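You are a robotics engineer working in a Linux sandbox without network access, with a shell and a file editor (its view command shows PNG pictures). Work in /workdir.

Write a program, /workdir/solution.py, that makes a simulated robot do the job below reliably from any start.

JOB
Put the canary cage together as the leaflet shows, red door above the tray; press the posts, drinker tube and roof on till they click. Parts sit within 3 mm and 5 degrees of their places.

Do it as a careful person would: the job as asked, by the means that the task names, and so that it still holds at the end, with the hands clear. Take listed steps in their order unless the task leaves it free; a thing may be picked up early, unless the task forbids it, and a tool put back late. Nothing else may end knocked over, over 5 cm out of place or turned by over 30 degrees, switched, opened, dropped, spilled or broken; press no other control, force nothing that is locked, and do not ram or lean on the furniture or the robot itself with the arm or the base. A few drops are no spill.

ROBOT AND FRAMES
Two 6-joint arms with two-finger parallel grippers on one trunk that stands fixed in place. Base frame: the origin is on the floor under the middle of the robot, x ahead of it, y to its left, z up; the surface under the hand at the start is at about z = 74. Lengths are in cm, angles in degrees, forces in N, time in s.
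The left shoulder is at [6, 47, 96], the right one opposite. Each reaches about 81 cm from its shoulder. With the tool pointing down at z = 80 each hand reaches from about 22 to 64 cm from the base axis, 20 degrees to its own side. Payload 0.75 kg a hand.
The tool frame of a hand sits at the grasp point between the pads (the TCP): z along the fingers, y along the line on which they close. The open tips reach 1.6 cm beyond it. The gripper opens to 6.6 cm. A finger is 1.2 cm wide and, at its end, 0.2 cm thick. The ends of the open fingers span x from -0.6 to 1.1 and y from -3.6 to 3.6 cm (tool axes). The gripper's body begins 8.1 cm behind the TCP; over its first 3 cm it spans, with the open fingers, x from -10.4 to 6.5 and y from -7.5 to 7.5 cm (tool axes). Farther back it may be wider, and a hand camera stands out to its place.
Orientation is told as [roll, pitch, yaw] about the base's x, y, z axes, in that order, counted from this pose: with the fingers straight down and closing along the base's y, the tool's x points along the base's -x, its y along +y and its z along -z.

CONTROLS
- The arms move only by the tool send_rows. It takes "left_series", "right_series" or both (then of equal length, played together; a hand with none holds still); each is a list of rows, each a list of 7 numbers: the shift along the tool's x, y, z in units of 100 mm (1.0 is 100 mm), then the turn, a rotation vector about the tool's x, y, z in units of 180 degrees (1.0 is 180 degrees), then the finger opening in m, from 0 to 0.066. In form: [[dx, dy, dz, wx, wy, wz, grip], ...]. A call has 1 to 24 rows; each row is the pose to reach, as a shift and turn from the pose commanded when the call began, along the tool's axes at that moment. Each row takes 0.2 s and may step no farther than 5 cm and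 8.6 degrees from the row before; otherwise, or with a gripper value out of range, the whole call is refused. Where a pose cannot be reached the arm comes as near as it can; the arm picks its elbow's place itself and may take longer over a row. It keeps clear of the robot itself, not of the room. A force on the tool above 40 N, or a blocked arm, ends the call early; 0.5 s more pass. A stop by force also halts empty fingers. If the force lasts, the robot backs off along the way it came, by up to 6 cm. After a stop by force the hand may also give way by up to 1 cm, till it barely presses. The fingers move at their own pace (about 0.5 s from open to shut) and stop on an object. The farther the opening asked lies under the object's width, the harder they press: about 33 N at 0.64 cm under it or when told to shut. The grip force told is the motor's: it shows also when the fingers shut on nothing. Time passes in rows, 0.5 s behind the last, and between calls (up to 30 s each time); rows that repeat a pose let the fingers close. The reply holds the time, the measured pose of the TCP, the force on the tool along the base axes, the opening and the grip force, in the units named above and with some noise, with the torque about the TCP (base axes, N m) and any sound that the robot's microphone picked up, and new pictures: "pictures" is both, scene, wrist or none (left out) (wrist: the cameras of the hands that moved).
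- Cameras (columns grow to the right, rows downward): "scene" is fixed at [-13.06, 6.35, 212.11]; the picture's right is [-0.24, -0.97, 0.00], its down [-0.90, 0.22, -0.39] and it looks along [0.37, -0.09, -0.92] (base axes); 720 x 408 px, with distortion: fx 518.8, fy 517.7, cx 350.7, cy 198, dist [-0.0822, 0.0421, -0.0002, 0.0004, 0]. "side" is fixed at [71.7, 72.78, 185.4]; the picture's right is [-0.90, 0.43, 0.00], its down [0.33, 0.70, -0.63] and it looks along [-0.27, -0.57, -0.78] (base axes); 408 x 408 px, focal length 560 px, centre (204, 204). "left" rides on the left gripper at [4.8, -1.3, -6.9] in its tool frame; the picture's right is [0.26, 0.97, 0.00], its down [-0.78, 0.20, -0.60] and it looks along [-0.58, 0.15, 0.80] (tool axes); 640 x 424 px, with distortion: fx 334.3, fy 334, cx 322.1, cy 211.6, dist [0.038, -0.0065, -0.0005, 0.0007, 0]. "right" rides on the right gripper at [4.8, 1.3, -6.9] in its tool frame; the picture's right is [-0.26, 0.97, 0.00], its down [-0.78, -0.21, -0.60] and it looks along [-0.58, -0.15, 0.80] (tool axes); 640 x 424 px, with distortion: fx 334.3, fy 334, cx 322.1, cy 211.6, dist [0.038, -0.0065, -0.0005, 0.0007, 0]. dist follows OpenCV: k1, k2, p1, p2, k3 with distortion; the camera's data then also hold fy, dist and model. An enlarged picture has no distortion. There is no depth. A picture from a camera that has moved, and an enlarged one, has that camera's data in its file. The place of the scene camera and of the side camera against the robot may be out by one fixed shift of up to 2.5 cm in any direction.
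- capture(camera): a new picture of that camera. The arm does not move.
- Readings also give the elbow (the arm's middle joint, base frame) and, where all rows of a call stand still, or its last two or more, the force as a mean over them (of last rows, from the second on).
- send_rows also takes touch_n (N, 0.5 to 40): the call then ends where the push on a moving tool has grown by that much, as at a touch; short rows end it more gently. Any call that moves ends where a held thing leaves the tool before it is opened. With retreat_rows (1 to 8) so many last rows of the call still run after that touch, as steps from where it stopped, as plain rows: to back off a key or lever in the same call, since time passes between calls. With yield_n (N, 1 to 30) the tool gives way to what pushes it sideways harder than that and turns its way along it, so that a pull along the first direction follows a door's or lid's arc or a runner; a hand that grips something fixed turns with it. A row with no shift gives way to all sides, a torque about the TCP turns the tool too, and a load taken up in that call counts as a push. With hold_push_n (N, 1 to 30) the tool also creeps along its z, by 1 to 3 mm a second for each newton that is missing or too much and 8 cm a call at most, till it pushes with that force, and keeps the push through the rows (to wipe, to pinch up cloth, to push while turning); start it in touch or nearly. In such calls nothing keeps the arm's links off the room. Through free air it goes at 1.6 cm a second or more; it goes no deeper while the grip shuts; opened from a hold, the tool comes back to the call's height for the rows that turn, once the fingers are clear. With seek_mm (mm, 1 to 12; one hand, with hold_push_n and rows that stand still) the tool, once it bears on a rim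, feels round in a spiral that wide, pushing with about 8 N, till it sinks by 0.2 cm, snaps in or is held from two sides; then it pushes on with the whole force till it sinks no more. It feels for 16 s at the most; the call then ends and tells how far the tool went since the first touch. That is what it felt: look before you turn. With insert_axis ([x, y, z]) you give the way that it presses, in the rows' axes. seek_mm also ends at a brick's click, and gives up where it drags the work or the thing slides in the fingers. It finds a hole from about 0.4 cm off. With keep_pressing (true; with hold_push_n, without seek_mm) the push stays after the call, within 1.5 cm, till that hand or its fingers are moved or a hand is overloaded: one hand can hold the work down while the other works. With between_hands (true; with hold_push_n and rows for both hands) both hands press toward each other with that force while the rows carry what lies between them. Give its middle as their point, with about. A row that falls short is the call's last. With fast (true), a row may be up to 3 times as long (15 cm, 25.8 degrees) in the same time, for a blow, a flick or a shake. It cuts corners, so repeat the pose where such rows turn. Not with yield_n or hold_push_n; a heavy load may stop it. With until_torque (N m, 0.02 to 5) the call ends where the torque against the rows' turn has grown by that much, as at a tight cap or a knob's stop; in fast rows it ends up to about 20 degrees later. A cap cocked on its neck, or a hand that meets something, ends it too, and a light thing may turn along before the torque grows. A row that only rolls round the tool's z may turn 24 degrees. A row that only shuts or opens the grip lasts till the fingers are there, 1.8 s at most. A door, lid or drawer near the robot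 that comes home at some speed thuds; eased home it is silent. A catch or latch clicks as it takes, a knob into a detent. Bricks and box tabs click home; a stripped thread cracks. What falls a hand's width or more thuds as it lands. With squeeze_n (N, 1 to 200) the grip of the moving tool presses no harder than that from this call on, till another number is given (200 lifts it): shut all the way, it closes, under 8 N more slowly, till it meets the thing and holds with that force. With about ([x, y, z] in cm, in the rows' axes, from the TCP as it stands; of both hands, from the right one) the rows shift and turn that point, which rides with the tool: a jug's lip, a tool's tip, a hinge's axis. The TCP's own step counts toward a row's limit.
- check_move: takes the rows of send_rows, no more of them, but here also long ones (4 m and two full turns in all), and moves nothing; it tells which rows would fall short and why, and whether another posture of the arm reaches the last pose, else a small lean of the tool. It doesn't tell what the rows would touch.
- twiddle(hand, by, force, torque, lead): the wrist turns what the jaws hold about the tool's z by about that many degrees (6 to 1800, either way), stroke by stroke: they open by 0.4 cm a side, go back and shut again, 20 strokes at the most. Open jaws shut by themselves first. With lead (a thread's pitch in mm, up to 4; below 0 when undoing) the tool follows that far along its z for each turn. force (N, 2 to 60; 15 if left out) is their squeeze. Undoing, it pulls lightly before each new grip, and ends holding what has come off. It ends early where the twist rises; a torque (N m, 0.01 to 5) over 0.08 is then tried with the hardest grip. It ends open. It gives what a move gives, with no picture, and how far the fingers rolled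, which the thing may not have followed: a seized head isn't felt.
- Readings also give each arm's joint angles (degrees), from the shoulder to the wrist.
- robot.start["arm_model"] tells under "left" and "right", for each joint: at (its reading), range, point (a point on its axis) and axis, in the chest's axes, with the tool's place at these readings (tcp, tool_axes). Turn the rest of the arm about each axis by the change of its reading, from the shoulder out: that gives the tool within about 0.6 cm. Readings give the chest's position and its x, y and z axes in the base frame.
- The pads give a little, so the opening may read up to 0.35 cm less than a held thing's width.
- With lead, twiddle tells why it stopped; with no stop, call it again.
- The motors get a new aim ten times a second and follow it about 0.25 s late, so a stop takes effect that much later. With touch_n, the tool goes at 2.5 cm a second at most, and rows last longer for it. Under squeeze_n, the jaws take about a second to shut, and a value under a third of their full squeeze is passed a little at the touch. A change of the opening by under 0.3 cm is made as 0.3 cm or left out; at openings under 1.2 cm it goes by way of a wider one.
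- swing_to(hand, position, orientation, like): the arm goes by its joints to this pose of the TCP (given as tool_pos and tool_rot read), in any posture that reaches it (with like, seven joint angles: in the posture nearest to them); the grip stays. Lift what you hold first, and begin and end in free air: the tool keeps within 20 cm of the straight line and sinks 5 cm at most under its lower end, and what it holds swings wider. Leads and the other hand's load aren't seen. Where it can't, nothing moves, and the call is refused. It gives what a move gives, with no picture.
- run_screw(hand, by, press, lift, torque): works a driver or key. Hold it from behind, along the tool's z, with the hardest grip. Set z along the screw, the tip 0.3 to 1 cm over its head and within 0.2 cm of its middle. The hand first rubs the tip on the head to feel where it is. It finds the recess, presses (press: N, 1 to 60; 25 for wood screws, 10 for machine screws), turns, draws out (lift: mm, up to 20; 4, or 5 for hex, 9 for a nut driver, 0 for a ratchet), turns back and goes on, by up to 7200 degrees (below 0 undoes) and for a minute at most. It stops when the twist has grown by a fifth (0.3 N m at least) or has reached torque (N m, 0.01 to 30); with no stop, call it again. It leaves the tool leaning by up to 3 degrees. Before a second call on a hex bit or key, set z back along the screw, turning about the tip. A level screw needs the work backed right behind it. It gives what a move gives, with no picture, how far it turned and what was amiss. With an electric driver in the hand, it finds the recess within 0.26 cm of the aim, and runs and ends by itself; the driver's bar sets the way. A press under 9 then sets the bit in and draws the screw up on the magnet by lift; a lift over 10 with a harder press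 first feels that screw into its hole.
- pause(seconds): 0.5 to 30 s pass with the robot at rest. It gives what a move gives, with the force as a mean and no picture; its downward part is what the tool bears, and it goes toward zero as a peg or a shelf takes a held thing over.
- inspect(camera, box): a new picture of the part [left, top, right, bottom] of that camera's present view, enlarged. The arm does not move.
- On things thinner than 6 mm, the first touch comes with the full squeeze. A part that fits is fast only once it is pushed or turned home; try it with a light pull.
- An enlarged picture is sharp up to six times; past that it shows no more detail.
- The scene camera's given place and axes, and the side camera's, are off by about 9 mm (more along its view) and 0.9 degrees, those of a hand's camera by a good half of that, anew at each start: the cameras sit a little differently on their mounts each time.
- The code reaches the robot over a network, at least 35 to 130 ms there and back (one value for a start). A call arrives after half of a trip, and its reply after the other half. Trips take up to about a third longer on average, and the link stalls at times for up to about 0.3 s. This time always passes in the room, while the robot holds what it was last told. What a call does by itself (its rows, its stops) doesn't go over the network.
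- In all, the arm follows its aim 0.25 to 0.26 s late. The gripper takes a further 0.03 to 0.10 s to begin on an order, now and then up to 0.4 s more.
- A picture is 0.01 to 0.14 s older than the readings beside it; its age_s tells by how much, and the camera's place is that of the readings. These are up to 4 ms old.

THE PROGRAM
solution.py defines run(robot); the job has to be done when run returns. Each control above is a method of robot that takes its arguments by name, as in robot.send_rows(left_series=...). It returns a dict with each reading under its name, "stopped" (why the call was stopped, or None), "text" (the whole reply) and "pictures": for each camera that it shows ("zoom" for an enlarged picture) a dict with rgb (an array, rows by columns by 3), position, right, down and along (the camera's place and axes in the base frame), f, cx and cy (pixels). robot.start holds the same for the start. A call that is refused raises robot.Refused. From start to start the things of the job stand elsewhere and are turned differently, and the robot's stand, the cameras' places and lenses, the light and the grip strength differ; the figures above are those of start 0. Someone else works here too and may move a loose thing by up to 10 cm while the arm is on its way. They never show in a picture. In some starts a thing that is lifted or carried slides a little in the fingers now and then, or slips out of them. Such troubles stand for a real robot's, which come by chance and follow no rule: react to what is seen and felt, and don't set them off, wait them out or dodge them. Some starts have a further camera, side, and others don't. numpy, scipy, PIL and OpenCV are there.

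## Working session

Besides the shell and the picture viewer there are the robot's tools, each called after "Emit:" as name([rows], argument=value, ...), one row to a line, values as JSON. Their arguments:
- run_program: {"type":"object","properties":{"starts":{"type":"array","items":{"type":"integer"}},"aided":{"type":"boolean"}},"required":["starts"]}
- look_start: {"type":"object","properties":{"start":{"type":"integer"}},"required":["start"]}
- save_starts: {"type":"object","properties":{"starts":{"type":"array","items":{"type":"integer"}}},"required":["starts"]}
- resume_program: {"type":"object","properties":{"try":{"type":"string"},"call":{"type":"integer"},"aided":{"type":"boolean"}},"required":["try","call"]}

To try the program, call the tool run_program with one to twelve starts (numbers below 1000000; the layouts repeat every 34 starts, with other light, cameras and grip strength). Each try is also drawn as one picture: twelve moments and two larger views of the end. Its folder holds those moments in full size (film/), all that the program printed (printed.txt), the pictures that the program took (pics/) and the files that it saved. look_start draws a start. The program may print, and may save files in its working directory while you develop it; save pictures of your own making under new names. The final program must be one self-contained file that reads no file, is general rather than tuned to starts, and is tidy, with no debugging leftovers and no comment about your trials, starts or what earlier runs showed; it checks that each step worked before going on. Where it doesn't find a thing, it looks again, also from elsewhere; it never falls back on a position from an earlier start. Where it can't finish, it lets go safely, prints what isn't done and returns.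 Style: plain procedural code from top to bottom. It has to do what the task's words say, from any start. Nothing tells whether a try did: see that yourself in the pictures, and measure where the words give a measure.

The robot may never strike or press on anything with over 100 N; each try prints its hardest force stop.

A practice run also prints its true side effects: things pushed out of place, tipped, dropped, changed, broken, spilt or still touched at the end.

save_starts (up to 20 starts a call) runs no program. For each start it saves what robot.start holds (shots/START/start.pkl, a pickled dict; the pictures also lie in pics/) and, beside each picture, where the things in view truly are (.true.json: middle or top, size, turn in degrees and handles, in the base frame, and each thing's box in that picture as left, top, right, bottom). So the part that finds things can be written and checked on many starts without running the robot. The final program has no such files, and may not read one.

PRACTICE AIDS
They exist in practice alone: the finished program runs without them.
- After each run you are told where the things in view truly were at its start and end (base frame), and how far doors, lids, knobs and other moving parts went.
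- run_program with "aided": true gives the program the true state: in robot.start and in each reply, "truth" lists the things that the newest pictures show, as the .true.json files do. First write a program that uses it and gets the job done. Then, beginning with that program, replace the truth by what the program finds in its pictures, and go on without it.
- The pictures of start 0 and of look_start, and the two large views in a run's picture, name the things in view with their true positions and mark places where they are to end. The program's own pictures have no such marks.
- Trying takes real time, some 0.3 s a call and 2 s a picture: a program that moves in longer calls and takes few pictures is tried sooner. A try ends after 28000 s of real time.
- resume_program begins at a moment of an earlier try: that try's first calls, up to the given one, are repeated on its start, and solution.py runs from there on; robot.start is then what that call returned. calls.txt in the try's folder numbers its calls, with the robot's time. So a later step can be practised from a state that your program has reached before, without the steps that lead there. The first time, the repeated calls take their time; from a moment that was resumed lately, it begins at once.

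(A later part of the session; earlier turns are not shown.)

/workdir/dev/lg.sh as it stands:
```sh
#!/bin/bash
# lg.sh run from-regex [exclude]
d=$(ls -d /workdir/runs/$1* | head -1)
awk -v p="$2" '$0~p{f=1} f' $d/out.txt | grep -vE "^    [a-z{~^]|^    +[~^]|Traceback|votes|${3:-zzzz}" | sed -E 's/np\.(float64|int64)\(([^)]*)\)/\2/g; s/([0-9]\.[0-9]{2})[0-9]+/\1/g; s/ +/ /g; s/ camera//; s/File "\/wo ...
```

```bash
cd /workdir/dev; for s in 0 4 31 1 13 15 18 22 25 27 30 32; do echo "== $s: $(grep -E 'trying again|Trouble|Error|Astray' ../runs/027_start$s/out.txt | sed 's/; trying again//' | cut -c1-70 | uniq -c | tr -s ' ' | tr '\n' '|')"; done; python fin.py 027 | grep s22
```

```text
== 0:  1 tray: the tray has slipped out of the fingers|
== 4: 
== 31: 
== 1:  1 tray: the tray is not in its place| 3 tray: the foot was not found| 1 raise Trouble(f"the {kind_of(name)} was not found")| 1 dv.Trouble: the foot was not found|
== 13:  4 foot: the foot could not be taken up| 1 raise Trouble(f"the {kind_of(name)} could not be taken up")| 1 dv.Trouble: the foot could not be taken up|
== 15:  1 clip panel: the clip panel has slipped out of the fingers| 3 clip panel: the arms can't bring the clip panel to its place| 1 raise Trouble(f"the arms can't bring the {kind_of(name)} to its pl| 1 dv.Trouble: the arms can't bring the clip panel to its place|
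== 18:  1 tray: the tray has slipped out of the fingers| 1 cage site: the base has slipped out of the fingers| 4 clip panel: the arms can't bring the clip panel to its place| 1 raise Trouble(f"the arms can't bring the {kind_of(name)} to its pl| 1 dv.Trouble: the arms can't bring the clip panel to its place|
== 22:  1 ready: the post rack was not found| 1 grille: the base is not where it was| 1 tray: the tray is not in its place| 3 tray: the arms can't bring the tray to its place| 1 raise Trouble(f"the arms can't bring the {kind_of(name)} to its pl| 1 dv.Trouble: the arms can't bring the tray to its place|
== 25:  1 clip panel: the clip panel has slipped out of the fingers| 3 clip panel: the arms can't bring the clip panel to its place| 1 raise Trouble(f"the arms can't bring the {kind_of(name)} to its pl| 1 dv.Trouble: the arms can't bring the clip panel to its place|
== 27:  1 tray: the tray is not in its place| 3 tray: the arms can't bring the tray to its place| 1 raise Trouble(f"the arms can't bring the {kind_of(name)} to its pl| 1 dv.Trouble: the arms can't bring the tray to its place|
== 30:  4 tray: the arms can't bring the tray to its place| 1 raise Trouble(f"the arms can't bring the {kind_of(name)} to its pl| 1 dv.Trouble: the arms can't bring the tray to its place|
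== 32:  5 post: the arms can't bring the post to its place| 1 raise Trouble(f"the arms can't bring the {kind_of(name)} to its pl| 1 dv.Trouble: the arms can't bring the post to its place|
027_start0 s22.pkl tray 0.21/1/0 gril 0.10/0/0 pane 0.05/0/0 pane 0.12/0/0 pane 0.09/0/0 pane 0.12/0/0 perc 0.08/0/32 perc 0.13/0/5 cutt 0.22/0/0 feed 0.11/0/2 feed 0.05/0/1 foot 0.17/0/2 post 0.06/1/0 post 0.09/1/0 post 0.14/0/0
027_start31 s22.pkl tray 0.11/0/0 gril 0.10/0/0 pane 0.05/0/0 pane 0.07/0/0 pane 0.15/0/0 pane 0.05/0/0 perc 0.10/0/26 perc 0.20/0/28 cutt 0.11/0/0 feed 0.11/0/1 feed 0.11/0/1 foot 0.12/0/2 post 0.11/1/0 post 0.05/0/0 post 0.11/0/0
027_start4 s22.pkl tray 0.07/0/0 gril 0.10/0/0 pane 0.11/0/1 pane 0.13/0/0 pane 0.12/0/0 pane 0.06/0/0 perc 0.10/0/0 perc 0.23/0/30 cutt 0.11/0/0 feed 0.05/0/1 feed 0.11/0/1 foot 0.05/0/2 post 0.06/0/0 post 0.06/0/0 post 0.11/0/0
```

```bash
cd /workdir/dev; W=150 ./lg.sh 027_start30 "STEP 3" "settle|checkpoint" | head -24;  W=150 ./lg.sh 027_start1 "STEP 1" "settle|checkpoint|sight|errors" | head -60
```

```text
 223.5 STEP 3 tray
 223.5 sight scene roof: share 0.85 d2 0.2 [-0.01 -0. 0.01 -0.02 -0. -0. ]
 223.5 sight scene feeder 1: share 0.74 d2 0.3 [ 0.07 0.05 -0.3 -0.04 -0.03 0.04]
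 223.5 sight scene feeder 2: share 0.70 d2 0.1 [ 0.01 0.02 0.15 -0.04 0.02 -0.03]
 223.5 sight scene cuttlebone: share 0.87 d2 0.2 [-0.02 -0.01 0.09 -0.05 -0.02 -0.08]
 223.5 sight scene base: share 0.65 d2 0.1 [ 0. -0. 0.03 -0. 0.01 0. ]
 223.5 sight scene tray: share 0.71 d2 0.2 [-0.04 0.01 -0.05 -0.01 0. -0.02]
 223.5 sight scene foot: share 0.71 d2 0.5 [ 0.07 -0.22 -0.28 0.04 -0.05 0.24]
 223.5 plan tray {'cost': inf}
tray: the arms can't bring the tray to its place; trying again
 230.9 sight scene roof: share 0.85 d2 0.1 [-0.01 -0. 0.01 -0.01 0. 0. ]
 230.9 sight scene feeder 1: share 0.72 d2 0.3 [ 0.07 0.06 -0.31 -0.03 -0.03 0.02]
 230.9 sight scene feeder 2: share 0.70 d2 0.1 [ 0.01 0.02 0.13 -0.03 0.03 -0.03]
 230.9 sight scene cuttlebone: share 0.91 d2 0.1 [-0.01 -0.01 0.08 -0.04 -0. -0.06]
 230.9 sight scene base: share 0.66 d2 0.1 [ 0.01 -0. 0.03 0. 0.01 0. ]
 230.9 sight scene tray: share 0.73 d2 0.0 [-0.03 0. -0.04 -0. 0.01 -0.01]
 230.9 sight scene foot: share 0.70 d2 0.5 [ 0.07 -0.22 -0.27 0.06 -0.05 0.13]
 230.9 sight scene tube: share 0.79 d2 0.2 [-0.19 -0.24 0.06 -0.02 -0.03 0. ]
 230.9 plan tray {'cost': inf}
tray: the arms can't bring the tray to its place; trying again
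 230.9 sight scene roof: share 0.85 d2 0.1 [-0.01 -0. 0.01 -0.02 -0. 0. ]
 230.9 sight scene feeder 1: share 0.75 d2 0.4 [ 0.07 0.06 -0.34 -0.05 -0.05 0.04]
 230.9 sight scene feeder 2: share 0.71 d2 0.1 [ 0.01 0.02 0.16 -0.04 0.02 -0.03]
 230.9 sight scene cuttlebone: share 0.91 d2 0.1 [-0.01 -0.01 0.08 -0.04 -0. -0.04]
 87.7 STEP 1 tray site
 87.7 tray site cost 5.33
 87.7 tray site [ 44.98 -12.67 73.98] -93.57 cage site [34. -2. 74.] -90.0
 87.7 plan foot {'cost': 3.52, 'hand': 'left', 'hold': 0.4, 'stop': array([35.6, 26.9, 74. ]), 'new hold': 0.2}
 131.2 measure foot doubt 0.22 {'foot': [True]}
 138.3 grip left foot width 2.84 of 3.00 off [-0. -0.02 -0.03 -0.04 -0.03 -0.11]
 139.5 plan foot {'cost': 3.15, 'hand': 'left', 'hold': 0.0, 'stop': array([35.6, 26.9, 74. ]), 'new hold': 0.2}
 152.9 plan tube {'cost': 5.89, 'hand': 'right', 'hold': 0.8, 'stop': array([ 49.3, -56.5, 75.4]), 'new hold': 0.6}
 166.2 measure tube doubt 0.18 {'tube': [True]}
 171.0 grip right tube width 2.61 of 2.78 off [ 0.12 0.04 -0.04 -0.2 0.1 -0.03]
 172.3 plan tube {'cost': 5.24, 'hand': 'right', 'hold': 0.0, 'stop': array([ 33. , -49.1, 75.4]), 'new hold': 0.6}
 186.2 STEP 2 grille
 186.2 plan grille {'cost': 0.46, 'hand': 'right', 'hold': 0.5, 'route': 0}
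 192.1 measure grille doubt 0.14 {'grille': []}
 195.6 grip right grille width 0.49 of 0.56 off [-0. 0.08 -0. -0.08 0.19 0.2 ]
 196.8 plan grille {'cost': 0.0, 'hand': 'right', 'hold': 0.0, 'route': 0}
 204.9 wider base: share 0.45 -> 0.45 d2 1
 204.9 wider base: share 0.46 -> 0.46 d2 2
 204.9 measure grille doubt 0.09 {'grille': [True], 'base': [True]}
 208.0 lead [-0.42 -0.46 4.23] miss [0.12 0.12 0.03] force [0.9 1.6 2.3] width 0.49 ERR [-0.11 0.12 -0.06] tilt 10
 211.6 lead [0.7 0.66 1.58] miss [-0.21 -0.18 -0.1 ] force [-1.7 -0.1 1.5] width 0.49 ERR [ 0.4 0.43 -0.04] tilt 9
 214.2 lead [ 0.49 0.48 -0.1 ] miss [-0.04 -0.1 0.13] force [6.3 4.9 0.8] width 0.49 ERR [ 0.55 0.38 -0.07] tilt 1
 217.1 wider base: share 0.40 -> 0.40 d2 4
 217.1 measure grille doubt 0.12 {'grille': [True, True], 'base': [False, True]}
 217.1 seated? grille [True, True] off 0.17 [-0.1 -0. -0.09 -0.32 -0.1 -0.12] ERR [-0. 0.01 -0.09] tilt 0
 217.1 STEP 3 tray
 217.1 plan tray {'cost': 4.80, 'hand': 'left', 'hold': 3.1, 'route': 0}
 228.7 measure tray doubt 0.12 {'tray': [True]}
 233.7 grip left tray width 0.20 of 0.30 off [ 0.13 -0.07 -0.02 0.12 0.21 -0.13]
 234.9 wider tray: share 0.46 -> 0.47 d2 1
 234.9 plan tray {'cost': 1.50, 'hand': 'left', 'hold': 0.0, 'route': 0}
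 246.3 lead [ 0. -13.6 0.9] miss [-0.09 0.12 -0.02] force [-3.6 9.1 1. ] width 0.2 ERR [ 0.27 0.07 -0.08] tilt 0
 246.3 measure tray doubt 0.07 {'tray': [True, True], 'base': [True, True]}
 250.1 lead [ 0. -13.1 0.17] miss [-0.01 0.05 -0.03] force [-3.8 8.4 0.5] width 0.2 ERR [ 0.26 -0. 0.06] tilt 0
 251.9 lead [ 0. -11. 0.15] miss [ 0.06 -0.05 -0.06] force [-6.7 9.3 1.9] width 0.2 ERR [ 0.25 -0.02 0.03] tilt 0
 253.6 lead [ 0. -8.2 -0.15] miss [ 0.15 -0.17 0.27] force [-6.3 10.3 2.4] width 0.2 ERR [ 0.19 -0.05 0.06] tilt 0
 268.6 measure base doubt 0.27 {'base': [True]}
 274.8 pushed tray [-0.21 -0.49 -0.08] [-6.2 -3.5 1.6]
 277.2 wider base: share 0.25 -> 0.55 d2 1
 277.2 wider tray: share 0.13 -> 0.58 d2 6
 277.2 measure tray doubt 0.11 {'tray': [True], 'base': [True]}
 277.2 seated? tray [True] off 3.25 [ 0.15 -3.18 -0.05 0.06 -0.48 0.4 ] ERR [ 0.11 0.03 -0.11] tilt 0
 286.3 wider tray: share 0.41 -> 0.41 d2 19
 290.2 wider tray: share 0.55 -> 0.56 d2 21
 296.4 measure tray doubt 0.07 {'tray': [True, False, True, True], 'base': [True, True, True, True]}
 296.4 seated? tray [True, False, True, True] off 3.40 [ 0.11 -3.22 0.12 0.78 -0.27 0.98] ERR [ 0.07 -0.01 0.06] tilt 0
tray: the tray is not in its place; trying again
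 304.2 wider foot: share 0.00 -> 0.00 d2 0
 304.2 wider foot: share 0.00 -> 0.00 d2 0
 311.8 spot scene foot []
 315.0 spot left foot []
 316.5 spot left foot []
 318.9 spot left foot []
 321.6 spot left foot []
 324.0 spot left foot []
 326.7 spot left foot []
 328.9 spot left foot []
 332.1 spot right foot []
 334.3 spot right foot []
 337.0 spot right foot []
```

```bash
cd /workdir/dev; wc -l src/*.py; ls; ls ../runs | tail -20
```

```text
   229 src/a_geom.py
   145 src/b_shapes.py
   203 src/c_vision.py
    86 src/d_arm.py
   123 src/e_belief.py
   266 src/f_motion.py
   210 src/g_look.py
   237 src/h_survey.py
   303 src/i_plan.py
   152 src/j_hands.py
   112 src/k_sites.py
   263 src/l_seat.py
   157 src/m_run.py
  2486 total
__pycache__
armdata.pkl
build.py
built.py
cp.py
dall.sh
dall.txt
dfrom.py
dry
dry.py
dry_a.txt
dry_b.txt
dv.py
e.py
ev.py
exp.py
fd.pkl
fin.py
hv.py
kin0.py
lay
lg.sh
lib0.py
m.py
m_cuttle.py
m_feeder.py
m_fing.py
m_foot.py
m_grille.py
m_panel.py
m_perch.py
m_post.py
m_rack.py
m_roof.py
m_tray.py
m_tube.py
mont.py
o.png
o1.png
o1.txt
o2.txt
ortho.py
ortho0.png
ortho1.png
ov
ovs.py
p.prof
plot.py
rot.py
scenes0.png
scenes1.png
scenes2.png
scenes3.png
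scenes4.png
scenes5.png
src
stub.py
sub.py
t.py
t2.py
ts.py
vw.py
wb.py
why.py
024_start3
025_start3
026_start0
026_start1
026_start2
026_start4
026_start5
026_start6
027_start0
027_start1
027_start13
027_start15
027_start18
027_start22
027_start25
027_start27
027_start30
027_start31
027_start32
027_start4
```

```bash
cd /workdir/dev; cat src/i_plan.py
```

```text
# ---------------------------------------------------------------- where the parts go, and how they can be held

CLIP_SEAT, DOOR_SEAT = shift(0, 6, 4.6) @ turn("z", 180), shift(0, -6, 4.6)
SEATS = {"grille": [shift(z=2.6)], "tray": [shift(0, -2.4, 0.34)], "clip panel": [CLIP_SEAT], "door panel": [DOOR_SEAT],
         "post": [shift(x, y, 4.6) for x in (-10, 10) for y in (-6, 6)],
         "end panel": [shift(10 * s, 0, 4.6) @ turn("z", 90 * s) for s in (-1, 1)],
         "perch": [shift(x, 0, 11.6) for x in (-4.5, 4.5)], "cuttlebone": [CLIP_SEAT @ shift(0, 0.8, 8.2)],
         "foot": [DOOR_SEAT @ shift(7.17, -1.85, 2.1)], "tube": [shift(z=3.4)],
         "feeder": [shift(11.45 * s, 0, 5.9) @ turn("z", 90 * s) for s in (-1, 1)], "roof": [shift(z=18.7)]}

# The ways by which a part may come to its seat, as poses against the seat; it is let go at the last.
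PANEL_WAY = [[shift(z=16.2), shift(z=8), shift()]]
LEANING = shift(z=-3.5) @ turn("x", -8) @ shift(z=3.5)
CORNERED = [shift(8.9 - inset, 5.1 - inset, z) @ turn("y", 5) @ turn("x", -8.5) @ shift(-8.9, -5.1)
            for inset, z in ((0.8, 3.4), (0.52, 2.7), (-0.6, 0.05))]
WAYS = {"base": [[shift(z=2.5), shift()]], "post": [[shift(z=3.2), shift()]], "roof": [[shift(z=3), shift()]],
        "grille": [[turn("z", flip) @ step @ turn("z", flip) for step in (*CORNERED, shift())] for flip in (0, 180)],
        "tray": [[shift(0, -14, 2), shift(0, -13.2, 0.1), shift(y=-8.2)]],
        "clip panel": PANEL_WAY, "door panel": PANEL_WAY, "end panel": PANEL_WAY,
        "perch": [[shift(z=9.5) @ turn("z", a), shift(z=3.5) @ turn("z", a), shift(z=2.5), shift(z=0.4)] for a in (-32, 32)],
        "cuttlebone": [[shift(0, 2.5, 10.5) @ LEANING, shift(0, 1, 3.5) @ LEANING, shift(z=3) @ LEANING, shift(z=0.9) @ LEANING]],
        "foot": [[shift(0, -3.5, 1.5), shift(z=1.5), shift()]], "feeder": [[shift(0, -2.3, 1.7), shift(z=1.7), shift()]],
        "tube": [[shift(0, -0.8, 3), shift(z=1.5), shift()]]}
TIGHT = 0.12
ASKEW = 0.85  # the width at which the fingers meet a panel that they can only reach at a slant


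def twins_of(kind):
    """The turns that leave a part as it is."""
    if kind == "perch":
        return [turn("z", flip) @ turn("y", roll) for flip in (0, 180) for roll in range(-40, 41, 10)]
    step = {"post": 90, "tube": 15, "grille": 180, "roof": 180, "end panel": 180, "cuttlebone": 180}.get(kind, 360)
    return [turn("z", angle) for angle in range(0, 360, step)]


def pinches(point, yaw, width, most, cost=0.0, pose=np.eye(4), backs=(0.3, 0.9)):
    """Grasps on a point that close along the y axis turned by yaw, from above or tilted by up to most degrees."""
    return [(pose @ shift(*point) @ turn("z", yaw) @ DOWN @ turn("y", tilt) @ turn("z", flip) @ shift(-0.15, 0, -back),
             width, cost + 0.5 * back + 0.004 * abs(tilt))
            for tilt in range(-most, most + 1, 15) for flip in (0, 180) for back in backs]


def all_pinches(kind):
    if kind == "base":
        return sum([pinches((x, 6.3 * s, 4.2), 0, 2.2, 30, 0.2 * abs(x), backs=(0.7,)) for s in (-1, 1) for x in (-5, 0, 5)]
                   + [pinches((10.2 * s, 0, 4.2), 90, 2.4, 30, 1.5, backs=(0.7,)) for s in (-1, 1)], [])
    if kind == "tray":
        return pinches((0, -6.45, 1), 90, 2.4, 75) + sum([pinches((8.15 * s, y, 0.8), 90, 0.3, 60, 1 - 0.2 * y, backs=(1.1,)) for s in (-1, 1) for y in (-1.5, 0.5)], []) \
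            + pinches((0, -5.1, 1.3), 0, 0.6, 45, 1, shift(2.8)) + pinches((0, -5.1, 1.3), 0, 0.6, 45, 1, shift(-2.8))
    if kind == "post":
        return sum([pinches((0, 0, z), yaw, 2.5 if yaw % 90 else 1.8, 105, 0.05 * z + 3 * bool(yaw % 90), backs=(0.2,))
                    for z in (4, 7, 10, 12.6) for yaw in (0, 45, 90, 135)], [])
    if "panel" in kind:
        half = 5.5 if kind == "end panel" else 9.5
        square = sum([pinches((x, 0, 13.3), 0, 0.4, 75, 0.35 * abs(x), backs=(0.3,)) for x in np.linspace(2 - half, half - 2, 5)], [])
        return square + [(pose @ turn("x", skew), ASKEW, cost + 4 + abs(skew) / 4) for pose, _, cost in square
                         for skew in (-34, -27, -20, -12, 12, 20, 27, 34) if kind != "end panel"]
    if kind == "perch":
        return sum([pinches((0, y, 0), 90, 1.2, 60, 0.3 * abs(y), turn("y", roll)) for y in (-2, 0, 2) for roll in range(-30, 31, 15)], [])
    if kind == "cuttlebone":
        return sum([pinches((0, 0, z), 90, 3.1, 105, 0.2 * z) + pinches((0, 0, z), 0, 1, 105, 0.2 * z) for z in (0.5, 1.8)], [])
    if kind == "foot":
        return sum([pinches((0, 0, 2), yaw, 3, 90, abs(yaw - 90) / 30, backs=(0.5, 1.05)) for yaw in range(0, 180, 10)], [])
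    if kind == "feeder":
        return sum([pinches((0, -0.4, z), 90, 4.4, 90, 0.1 * z) for z in (2, 3)], []) + pinches((0, -1.87, 3.3), 0, 0.25, 60, 1) \
            + sum([pinches((2.07 * s, -0.4, 3.3), 90, 0.25, 45, 1.5) for s in (-1, 1)], [])
    if kind == "tube":
        return sum([pinches((0, 0, 3.6), yaw, 2.78, 120, backs=(0.5, 1.0)) for yaw in range(0, 180, 15)], [])
    return pinches((0, 0, 1.4), 90, 0.56, 75) if kind == "grille" else pinches((0, 0, 6.25), 0, 1.26, 75)


def hand_gap(pose, width, points):
    """The least gap (cm, up to 1) between points and a hand at a pose; the body is given a wider berth."""
    shape, local = hand_shape(round(width, 1)), apply(inv(pose), points)
    local = local[((local > shape["corners"].min(0) - 1.5) & (local < shape["corners"].max(0) + 1.5)).all(1)]
    return min(1.0, (outside(shape, local).min(1) - BERTH).min()) if len(local) else 1.0


@lru_cache(maxsize=None)
def grasps_of(kind):
    """The holds on a part: each is a cost, the tool's pose in the part's frame and the width between the pads."""
    return [(cost, pose, width) for pose, width, cost in all_pinches(kind)
            if min(hand_gap(pose, width + more, SHAPES[kind]["fine"]) for more in (0.3, 1.2)) > 0 or width == ASKEW]


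def close_room(hand, spot, name, planned=False):
    """What is in the way of an arm that moves a part, with closely set points near spot. The other arm will make room."""
    without = family_of(name)
    clouds = [apply(pose_of(other), thing["shape"]["fine"]) for other, thing in things.items()
              if thing["shape"] and other not in without and norm(pose_of(other)[:3, 3] - spot) < 45]
    if holder_of(name) == OTHER[hand] and not planned:
        clouds.append(apply(pose_of(OTHER[hand]), hand_shape(round(arms[OTHER[hand]]["width"], 1))["fine"]))
    fine = np.vstack([*clouds, state.clutter])
    return {**room_for(hand, without, alone=True), "fine": fine[norm(fine - spot, axis=1) < 34], "known": {},
            "load": SHAPES[kind_of(name)]["corners"], "tight": -0.1 if holder_of(name) == hand else TIGHT}


def way_cost(hand, poses, width, room):
    """What it costs in closeness to things that the arm stands at these poses of its tool; infinite where it can't."""
    least = 1.0
    for pose in poses:
        key = round(width, 1), np.round(pose * 50).astype(int).tobytes()
        if key not in room["known"]:
            tips = apply(pose, hand_shape(round(width, 1))["corners"][:16])
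            free = min(floor_gap(tips), hand_gap(pose, width, room["fine"]))
            q = joints_for(hand, pose) if free > room["tight"] else None
            room["known"][key] = -1 if q is None else min(free, clearance(hand, q, room, width, fingers=False) - 0.7)
        least = min(least, room["known"][key])
        if least <= room["tight"]:
            return np.inf
    return 4 * max(0.6 - least, 0)


def way_strain(hand, poses):
    """The worst strain along poses of the tool (the last axis but two runs along the way)."""
    q = solve_joints(hand, poses)
    jump = np.abs(np.diff(q, axis=-2)).max((-1, -2))
    return np.where(jump < 70, strain(hand, q).max(-1), np.inf)


def way_off(hand, tool, width, room):
    """The best place for an open hand to come from to a grasp, or go to after it, with its cost."""
    offs = [tool @ shift(z=-4.5), shift(z=3.5) @ tool @ shift(z=-1.5), shift(z=5) @ tool]
    costs = []
    for off in offs:
        costs.append(0.7 * len(costs) + way_cost(hand, [blend(tool, off, 0.5), off], width, room)
                     + 0.3 * way_strain(hand, np.array([tool, off])))
        if costs[-1] < 1:
            break
    return min(costs), offs[int(np.argmin(costs))]


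def lift_of(name, pose):
    """Where a part goes first when it is taken up: straight up, and out from under the deck."""
    kind = kind_of(name)
    under = DECK_EDGE + 1.5 - apply(pose, SHAPES[kind]["corners"])[:, 0].min()
    if ("panel" in kind or kind == "post") and pose[2, 2] > 0.9:
        return pose @ shift(z=3.2)
    return shift(max(under, 0), 0, 2 if under > 0 else 3.5 if kind == "cuttlebone" else 2.5) @ pose


def stop_cost(hand, name, pose, grasp, width, room):
    """What it costs to take a part up, or put it down, at a pose."""
    cost = way_cost(hand, [pose @ grasp], width + 1.2, room)
    cost += cost < np.inf and way_cost(hand, [lift_of(name, pose) @ grasp], width, room)
    return cost + (cost < np.inf and way_off(hand, pose @ grasp, width + 1.2, room)[0])


def route_cost(hand, route, grasp, width, room):
    if floor_gap(apply(route[0], room["load"])) < 0.5:
        return np.inf
    cost = way_cost(hand, [route[-1] @ grasp], width + 0.7, room)
    cost += cost < np.inf and way_cost(hand, route[:-1] @ grasp, width, room)
    return cost + (cost < np.inf and way_off(hand, route[-1] @ grasp, width + 0.7, room)[0])


def holds_on(hand, name):
    """The grasps that a hand has or can get on a part where it is, each as (cost, pose in the part's frame, width)."""
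    parent, pose = things[name]["parent"], pose_of(name)
    if parent in HANDS:
        return [(0.0, inv(things[name]["pose"]), arms[hand]["span"])] if parent == hand else []
    costs, poses, widths = (np.array(column) for column in zip(*grasps_of(kind_of(name))))
    costs = costs + way_strain(hand, np.stack([pose @ poses, lift_of(name, pose) @ poses], 1))
    costs[(widths == ASKEW) & (costs[widths != ASKEW].min() < 1.5)] = np.inf
    room = close_room(hand, pose[:3, 3], name)
    holds = [(costs[k] + stop_cost(hand, name, pose, poses[k], widths[k], room), poses[k], widths[k])
             for k in np.nonzero(costs < np.inf)[0]]
    return sorted([hold for hold in holds if hold[0] < np.inf], key=lambda hold: hold[0])


def routes_to(kind, seat):
    """For each way to a seat and each twin of the part, the part's poses along it."""
    return np.array([[seat @ step @ twin for step in way] for way in WAYS[kind] for twin in twins_of(kind)])


def seatings(hand, name, routes, holds, count=1):
    """The best pairs of a hold and a route (in the room's frame), each as (cost, hold, number of the route)."""
    if not holds:
        return []
    table = way_strain(hand, routes[:, None] @ np.array([hold[1] for hold in holds])[:, None]) + [hold[0] for hold in holds]
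    room, found = close_room(hand, routes[0, -1, :3, 3], name, True), {}
    for r, k in zip(*np.unravel_index(np.argsort(table, axis=None), table.shape)):
        bound = sorted(option[0] for option in found.values())[count - 1] if len(found) >= count else np.inf
        if table[r, k] >= bound:
            break
        cost = table[r, k] + route_cost(hand, routes[r], *holds[k][1:], room)
        if cost < found.get(k, [np.inf])[0]:
            found[k] = cost, holds[k], r
    return sorted(found.values(), key=lambda option: option[0])[:count]


def bare_spots(name):
    """Points on the table that are clear of all things but this one, and of the room that has to stay free."""
    spots = PLAN[55:140:5, 55:350:5].reshape(-1, 3)
    near = room_for(None, family_of(name), alone=True)["tree"].query(spots)[0]
    near = np.minimum(near, cKDTree(state.keep_free).query(spots)[0] - 4)
    size = radius_of(SHAPES[kind_of(name)])
    return spots[(near > size + 2) & (state.table[tuple(cells_of(spots).T)] > 0.7 * size + 2)]


def stops_for(name, aloft):
    """Poses in which a part can wait for a new grasp: on the table, or in the air between the hands."""
    kind, now = kind_of(name), pose_of(name)
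    if aloft:
        leans = [turn("x", a) for a in (-30, 0, 30)] + [turn("y", a) for a in (-45, 45)] + [turn("x", 90), turn("y", 90)]
        spots, poses = [(x, y, z) for x in (28, 38) for y in (-10, 0, 10) for z in (102, 108)], leans
        poses = [pose @ shift(*-middle_of(SHAPES[kind])) for pose in poses]
    else:
        spots = bare_spots(name)
        spots = some_of(spots[np.argsort(norm(spots - (35, 0, TABLE), axis=1))], 45)
        if kind == "feeder" and set(state.seated) == {"grille", "tray"}:
            spots += list(apply(pose_of("grille"), [(x, 0, 0.3) for x in (-4.5, 4.5)]))
        poses = sorted([rests_of(kind)[0] @ twin for twin in twins_of(kind)], key=lambda pose: -pose[2, :3] @ now[2, :3])[:1]
    return np.array([shift(*spot) @ turn("z", yaw) @ pose for spot in spots for yaw in range(0, 360, 20) for pose in poses]).reshape(-1, 4, 4)


def hands_apart(old, new):
    """For two lists of holds on one part: the gaps (cm, up to 1) between the two hands, both a little open."""
    clouds = [apply(pose, hand_shape(round(width + 1.2, 1))["fine"]) for _, pose, width in new]
    return np.array([[hand_gap(pose, width + 0.8, cloud) for cloud in clouds] for _, pose, width in old])


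def pass_cost(stop, giver, old, taker, new, name, rooms):
    """What it costs to pass a part from one grasp to another at a stop."""
    cost, spot = 0.0, stop[:3, 3].round(-1)
    for hand, (_, grasp, width), (_, facing, span) in ((giver, old, new), (taker, new, old)):
        if (hand, *spot) not in rooms:
            rooms[(hand, *spot)] = close_room(hand, spot, name, True)
        room = rooms[(hand, *spot)]
        if stop[2, 3] < TABLE + 10:
            cost += stop_cost(hand, name, stop, grasp, width, room)
        else:
            q, load = solve_joints(hand, stop @ grasp), apply(inv(grasp), SHAPES[kind_of(name)]["cloud"])
            bodies = arm_bodies(OTHER[hand], solve_joints(OTHER[hand], stop @ facing), span + 0.8)
            limbs = np.vstack([apply(pose, shape["cloud"]) for shape, pose in bodies[1:]])
            if not clearance(hand, q, {**room, "points": np.vstack([room["points"], limbs])}, width, load) > 2.5:
                return np.inf
            room = {**room, "known": {}, "fine": np.vstack([room["fine"], apply(bodies[0][1], bodies[0][0]["fine"])])}
            cost += way_off(hand, stop @ grasp, width + 1.0, room)[0]
        if cost == np.inf:
            break
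    return cost


def some_of(items, count):
    """The first third of so many items, and the rest spread over what remains."""
    rest = range(count // 3, len(items))
    return list(items[:count // 3]) + [items[k] for k in rest[::len(rest) // (count - count // 3) + 1]]


def plan_relay(name, holds, routes, aloft):
    """The best stop between a hold that a hand can get and one that suits the routes; without routes, any will do."""
    stops, rooms, options = stops_for(name, aloft), {}, []
    if not len(stops) or not any(holds.values()):
        return {"cost": np.inf}

    def usable(some):
        return [hold for hold in some if apply(stops[0] @ hold[1], hand_shape(round(hold[2] + 1.2, 1))["corners"])[:, 2].min() > TABLE + TIGHT]

    def table(hand, some):
        tools = stops[:, None] @ np.array([hold[1] for hold in some])
        after = tools @ shift(z=-4.5) if aloft else shift(z=3) @ tools
        return way_strain(hand, np.stack([tools, after], 2)) + [hold[0] for hold in some]

    every = usable(sorted([hold for hold in grasps_of(kind_of(name)) if hold[2] != ASKEW], key=lambda hold: hold[0]))
    olds = {hand: some_of(usable(holds[hand]), 75) for hand in HANDS}
    news = {hand: some_of(every if routes is None else [(cost, *hold[1:]) for cost, hold, _ in seatings(hand, name, routes, every, 90)], 75)
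            for hand in HANDS}
    tables = [{hand: table(hand, some[hand]) for hand in HANDS if some[hand]} for some in (olds, news)]
    far = norm(stops[:, :3, 3] - pose_of(name)[:3, 3], axis=1)[:, None] / 40
    for giver, taker in itertools.product(*tables):
        a, b = tables[0][giver], tables[1][taker]
        if aloft and giver != taker:
            apart = hands_apart(olds[giver], news[taker])
            i, j = np.nonzero(apart > 0.5)
            total = a[:, i] + b[:, j] + far + 4 * (1 - apart[i, j])
            options += [(total[s, k], s, giver, i[k], taker, j[k]) for s in range(len(stops)) for k in np.argsort(total[s])[:2]]
        elif not aloft:
            options += [(a[s, i] + b[s, j] + far[s, 0], s, giver, i, taker, j)
                        for s in range(len(stops)) for i in np.argsort(a[s])[:2] for j in np.argsort(b[s])[:2]]
    best = {"cost": np.inf}
    for cost, s, giver, i, taker, j in sorted(options)[:1500]:
        if cost + 2.3 >= best["cost"]:
            break
        cost += 2 + pass_cost(stops[s], giver, olds[giver][i], taker, news[taker][j], name, rooms)
        if cost < best["cost"]:
            best = {"cost": cost, "hand": giver, "hold": olds[giver][i], "stop": stops[s], "new hold": news[taker][j]}
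    return best


def plan_for(name, routes, direct):
    """How a part gets along one of the routes: straight away, or, if that costs too much, by way of a stop for a new grasp."""
    holds = {hand: holds_on(hand, name) for hand in HANDS}
    plans = [{"cost": cost, "hand": hand, "hold": hold, "route": r} for hand in HANDS if routes is not None
             for cost, hold, r in seatings(hand, name, routes, holds[hand])] + [{"cost": np.inf}]
    slender = kind_of(name) in ("post", "perch") or "panel" in name
    if not slender and all(plan["cost"] > direct for plan in plans):
        plans.append(plan_relay(name, holds, routes, False))
    if name != "base" and routes is not None and all(plan["cost"] > direct for plan in plans):
        plans.append(plan_relay(name, holds, routes, True))
    return min(plans, key=lambda plan: plan["cost"])
```

```bash
cd /workdir/dev; cat src/j_hands.py src/k_sites.py
```

```text
# ---------------------------------------------------------------- taking up, passing on and putting down

def centre_of(name):
    return apply(pose_of(name), middle_of(SHAPES[kind_of(name)]))


def size_of(name):
    return radius_of(SHAPES[kind_of(name)]) + 1.5


def glance(camera, name):
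    return sight(take_picture(camera, centre_of(name), size_of(name)), name)


def go_to(hand, pose):
    q = joints_for(hand, pose)
    if q is None:
        raise Trouble(f"a place is out of the {hand} arm's reach")
    travel(hand, q)


def find_again(name, hand):
    """Seeks a thing that isn't where it was: from where the hand stands, and else all over the table."""
    rack = things[name]["parent"]
    if rack in RACKED and not glance(hand, rack):
        name = rack
    near = pose_of(name)[:3, 3]
    forget(name)
    if not spot([take_picture(hand)], name, near, 13):
        find(name)


def approach(hand, name, grasp, width):
    """Brings the open hand before a part and makes sure of where that is. False if the plan no longer fits."""
    pose, room = pose_of(name), close_room(hand, centre_of(name), name)
    opening = next((w for w in (width + 2.2, width + 1.7) if w < 6.6 and way_cost(hand, [pose @ grasp], w, room) < 1), width + 1.2)
    off = inv(pose) @ way_off(hand, pose @ grasp, opening, room)[1]
    far = blend(grasp, off, 1.8)
    reserve(hand, pose @ np.array([far, grasp]))
    arms[hand]["grip"] = min(opening, 6.6)
    go_to(hand, pose @ (far if way_cost(hand, [pose @ far], opening, room) < 1 else off))
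    seen = glance(hand, name)
    if not seen:
        loosen(name, 0.5, 3)
    spots = [(pose_of(name) @ grasp)[:3, 3]]
    axes = np.diag([0.7, 1, 0.7]) @ (pose_of(name) @ grasp)[:3, :3].T
    slide(hand, pose_of(name) @ off)
    movers = [OTHER[hand]] if arms[OTHER[hand]]["holds"] is None else []
    seen = any(measure([name], hand, spots, size_of(name), 0.16, movers, axes, 3)[name]) or seen
    if not seen and holder_of(name) is None:
        find_again(name, hand)
    elif not seen:
        raise Astray(name)
    room = close_room(hand, centre_of(name), name)
    return gap(pose, pose_of(name))[0] < 1.5 and gap(pose, pose_of(name))[1] < 12 and seen \
        and way_cost(hand, [pose_of(name) @ grasp], width + 1.0, {**room, "tight": 0}) < np.inf, off


def grip(hand, name, grasp, width):
    """Shuts the fingers on a part; their pads centre it and turn it to their faces."""
    off = untwist(inv(pose_of(hand)) @ pose_of(name) @ grasp)
    set_grip(hand, 0, 2, **({"squeeze_n": 12} if width == ASKEW else {}))
    log("grip", hand, name, "width %.2f of %.2f" % (arms[hand]["width"], width), "off", off * [1, 1, 1, 57, 57, 57])
    if not max(width - 0.6, 0.35 * width) < arms[hand]["width"] < width + (0.9 if width == ASKEW else 0.45):
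        set_grip(hand, width + 1.2, squeeze_n=200)
        return False
    if width == ASKEW:
        grasp, width = grasp @ turn("x", np.degrees(np.arctan(grasp[1, 2] / grasp[1, 1]))), 0.4
    cov = spread((0.15, 0.06, 0.15), (0.7, 2, 0.7), grasp) + spread(0, (0, 0, 4 * (name in ("foot", "cuttlebone"))))
    put_thing(name, hand, twist(off * [1, 0, 1, 0, 1, 0]) @ inv(grasp), cov)
    arms[hand].update(holds=name, span=width)
    return True


def let_go(hand, name):
    """Opens the fingers and draws the hand back from a part."""
    arm, room = arms[hand], {**close_room(hand, pose_of(hand)[:3, 3], name), "tight": -0.3}
    opening = next((w for w in (arm["span"] + 1.6, arm["span"] + 1.1) if way_cost(hand, [pose_of(hand)], w, room) < 1), arm["span"] + 0.7)
    set_grip(hand, opening, 2)
    arm["holds"] = None
    slide(hand, way_off(hand, pose_of(hand), opening, room)[1], 1.2, free=False)
    arm["needs"] = []


def pick(hand, name, grasp, width):
    """Takes a part from where it is. False if it has to be planned anew."""
    ready, off = approach(hand, name, grasp, width)
    if not ready:
        return False
    settle(hand, pose_of(name) @ off, 0.25)
    slide(hand, pose_of(name) @ grasp, 1.2)
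    settle(hand, pose_of(name) @ grasp, 0.15, tries=2)
    giver, lifted = things[name]["parent"], lift_of(name, pose_of(name)) @ grasp
    if not grip(hand, name, grasp, width):
        slide(hand, pose_of(name) @ off)
        loosen(name, 0.6, 8)
        return False
    if giver in HANDS:
        let_go(giver, name)
    else:
        if giver in things:
            loosen(giver, (0.1, 0.1, 0), (0, 0, 0.4))
        slide(hand, lifted, 0.25 if width == ASKEW else 1.0, free=False)
    if width == ASKEW:
        set_grip(hand, 0, 2, squeeze_n=200)
        loosen(name, 0.2, (1, 6, 1), grasp)
    arms[hand]["needs"] = []
    glance(hand, name)
    return True


def put_down(hand, name, pose):
    """Sets the held part on the table."""
    back = inv(things[name]["pose"])
    reserve(hand, [lift_of(name, pose) @ back, pose @ back])
    go_to(hand, lift_of(name, pose) @ back)
    slide(hand, shift(z=0.6) @ pose @ back)
    slide(hand, shift(z=-0.25) @ pose @ back, 0.3, free=False)
    rest = max(rests_of(kind_of(name)), key=lambda rest: rest[2, :3] @ pose[2, :3])
    put_thing(name, None, shift(*(pose_of(name) - pose)[:2, 3]) @ pose, spread((0.4, 0.4, 0.04), (0.15, 0.15, 3), inv(rest)))
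    let_go(hand, name)
    glance(hand, name)


def fetch(name, routes, against="base"):
    """Gets a part into a hand so that it can go along one of the routes, and gives the hand and that route.

    Without routes, the part is only set aside."""
    stops = 0
    for _ in range(9):
        plan = plan_for(name, None if routes is None else pose_of(against) @ routes,
                        9.0 + 8 * stops + 3 * (holder_of(name) is not None))
        log("plan", name, {k: np.round(v[:3, 3], 1) if k == "stop" else round(float(v[0]), 1) if "hold" in k else v for k, v in plan.items()})
        if plan["cost"] == np.inf:
            raise Trouble(f"the arms can't bring the {kind_of(name)} to its place")
        hand = plan["hand"]
        if holder_of(name) != hand:
            pick(hand, name, *plan["hold"][1:])
        elif "stop" not in plan:
            return hand, routes[plan["route"]]
        elif plan["stop"][2, 3] < TABLE + 10:
            put_down(hand, name, plan["stop"])
            if routes is None:
                return None
            stops += 1
        else:
            park(OTHER[hand])
            go_to(hand, plan["stop"] @ plan["hold"][1])
            stops += pick(OTHER[hand], name, *plan["new hold"][1:])
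    raise Trouble(f"the {kind_of(name)} could not be taken up")


# ---------------------------------------------------------------- where the cage is built

SMALL = ("cuttlebone", "foot", "tube", "feeder 1", "feeder 2")
FLOOR_PLAN = surface_points([box((-11.4, 11.4), (-7.4, 7.4), (0, 1), GREEN)], 1.5)
TRAY_LANE = surface_points([box((-9, 9), (-24.5, -7.4), (0, 1), GREEN)], 1.5)


def plan_of(name):
    """A thing, with all that is on it, as seen from above."""
    return cKDTree(np.vstack([apply(pose_of(kin), things[kin]["shape"]["cloud"]) for kin in family_of(name) if things[kin]["shape"]])[:, :2])


def on_table(points):
    return state.table[tuple(cells_of(points).T)].min() > 0.5


def movable():
    """The small parts on the table that a hand can get at."""
    return [name for name in loose(SMALL) if any(holds_on(hand, name) for hand in HANDS)]


def site_for_cage():
    """The pose, door towards the robot, at which both arms reach best and least has to be moved out of the way."""
    options, small = [], movable()
    clouds = {name: plan_of(name) for name in loose(things) if name not in ("base", "grille", "tray")}
    for x, y, yaw in itertools.product(range(32, 43, 2), range(-6, 7, 2), (-100, -90, -80)):
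        pose = shift(x, y, TABLE) @ turn("z", yaw)
        floor = apply(pose, FLOOR_PLAN)
        cost = ((x - 35) / 3.5) ** 2 + ((y + 1) / 4) ** 2 + ((yaw + 90) / 15) ** 2 + 100 * (not on_table(floor))
        for name, cloud in clouds.items():
            near = cloud.query(floor[:, :2])[0].min()
            if name in small:
                cost += (2.5 if name == "cuttlebone" else 0.7) * (near < 7)
            else:
                cost += 3 * max((3 if name == "post rack" else 2.5) - near, 0) ** 2
        options.append((cost, len(options), pose))
    return min(options)[2]


def pushes(base, spots):
    """Ways for shut fingers to push along the base's y axis, with their leading corner passing through some spots."""
    tools = [turn("z", aside) @ turn("x", tilt) @ DOWN @ turn("z", spin) @ shift(-0.14, 0, -1.6)
             for aside in (-30, 0, 30) for tilt in (0, 20, 30, 40, 60) for spin in (0, 90, 180, 270)]
    tips = [point for point in hand_shape(0.0)["corners"] if point[2] > 1]
    return np.array([[base @ shift(*spot) @ shift(y=-apply(tool, tips)[:, 1].max()) @ tool for spot in spots] for tool in tools])


def tray_pushes(base, out):
    return pushes(base, [(0, -11 - out, 4.5), (0, -11 - out, 1.3), (0, -9.1, 1.3)])


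def best_push(name, ways):
    """The cost, the hand and the way of the best push on a part."""
    best = np.inf, None, None
    for hand in HANDS:
        costs, room = way_strain(hand, ways), {**close_room(hand, ways[0, 1, :3, 3], name), "tight": 0}
        for k in np.argsort(costs):
            if costs[k] < best[0] and (cost := costs[k] + way_cost(hand, ways[k], 0.0, room)) < best[0]:
                best = cost, hand, ways[k]
    return best


def site_for_tray():
    """The pose of the base at which the grille can be laid in and the tray slid in with least ado."""
    now, parts, small = pose_of("base"), loose(("grille", "tray")), movable()
    holds = {(name, hand): holds_on(hand, name) for name in parts for hand in HANDS}
    options = []
    for pose in [now] + [shift(x, y, TABLE) @ turn("z", yaw) for x, y, yaw in
                         itertools.product(range(30, 49, 3), range(-18, 13, 3), range(120, 271, 15))]:
        cost = 0 if pose is now else 2 + gap(now, pose)[0] / 20 + gap(now, pose)[1] / 200 + abs(wrap(yaw_of(pose) + 90)) / 200
        if on_table(apply(pose, [(0, -13, 0)])) and (pose is now or on_table(apply(pose, FLOOR_PLAN))):
            options.append((cost + min(way_strain(hand, tray_pushes(pose, 8.2)).min() for hand in HANDS), len(options), pose))
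    clouds = {name: plan_of(name) for name in loose(things) if name != "base"}
    best, kept = (np.inf, None), {name: thing.copy() for name, thing in things.items()}
    for cost, _, pose in sorted(options):
        if cost > best[0] - 0.5:
            break
        floor, lane = ({name: cloud.query(apply(pose, points)[:, :2])[0].min() for name, cloud in clouds.items()}
                       for points in (FLOOR_PLAN, TRAY_LANE))
        if any(pose is not now and floor[name] < 1.5 or name not in parts and lane[name] < 1.5 for name in clouds if name not in small):
            continue
        things["base"]["pose"] = pose
        for name in small:
            if min(floor[name], lane[name]) < 3:
                cost += 2.5 if name == "cuttlebone" else 0.5
                forget(name)
        cost += best_push("tray", tray_pushes(pose, 8.2))[0]
        for name in parts:
            routes = pose @ routes_to(name, SEATS[name][0])
            cost += cost < best[0] and min([9] + [found[0] for hand in HANDS for found in seatings(hand, name, routes, holds[name, hand])])
        best = min(best, (cost, pose), key=lambda option: option[0])
        for name, thing in kept.items():
            things[name].update(thing)
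    log("tray site cost", best[0])
    if best[1] is None:
        raise Trouble("there is no room to slide the tray in")
    return best[1]


def make_room(points, wide):
    """Sets aside the small parts that stand near some points."""
    for name in movable():
        if plan_of(name).query(points[:, :2])[0].min() < wide:
            fetch(name, None)


def move_base(site):
    if gap(site, pose_of("base"))[0] > 1.5 or gap(site, pose_of("base"))[1] > 6:
        hand, _ = fetch("base", routes_to("base", site), None)
        put_down(hand, "base", site)
```

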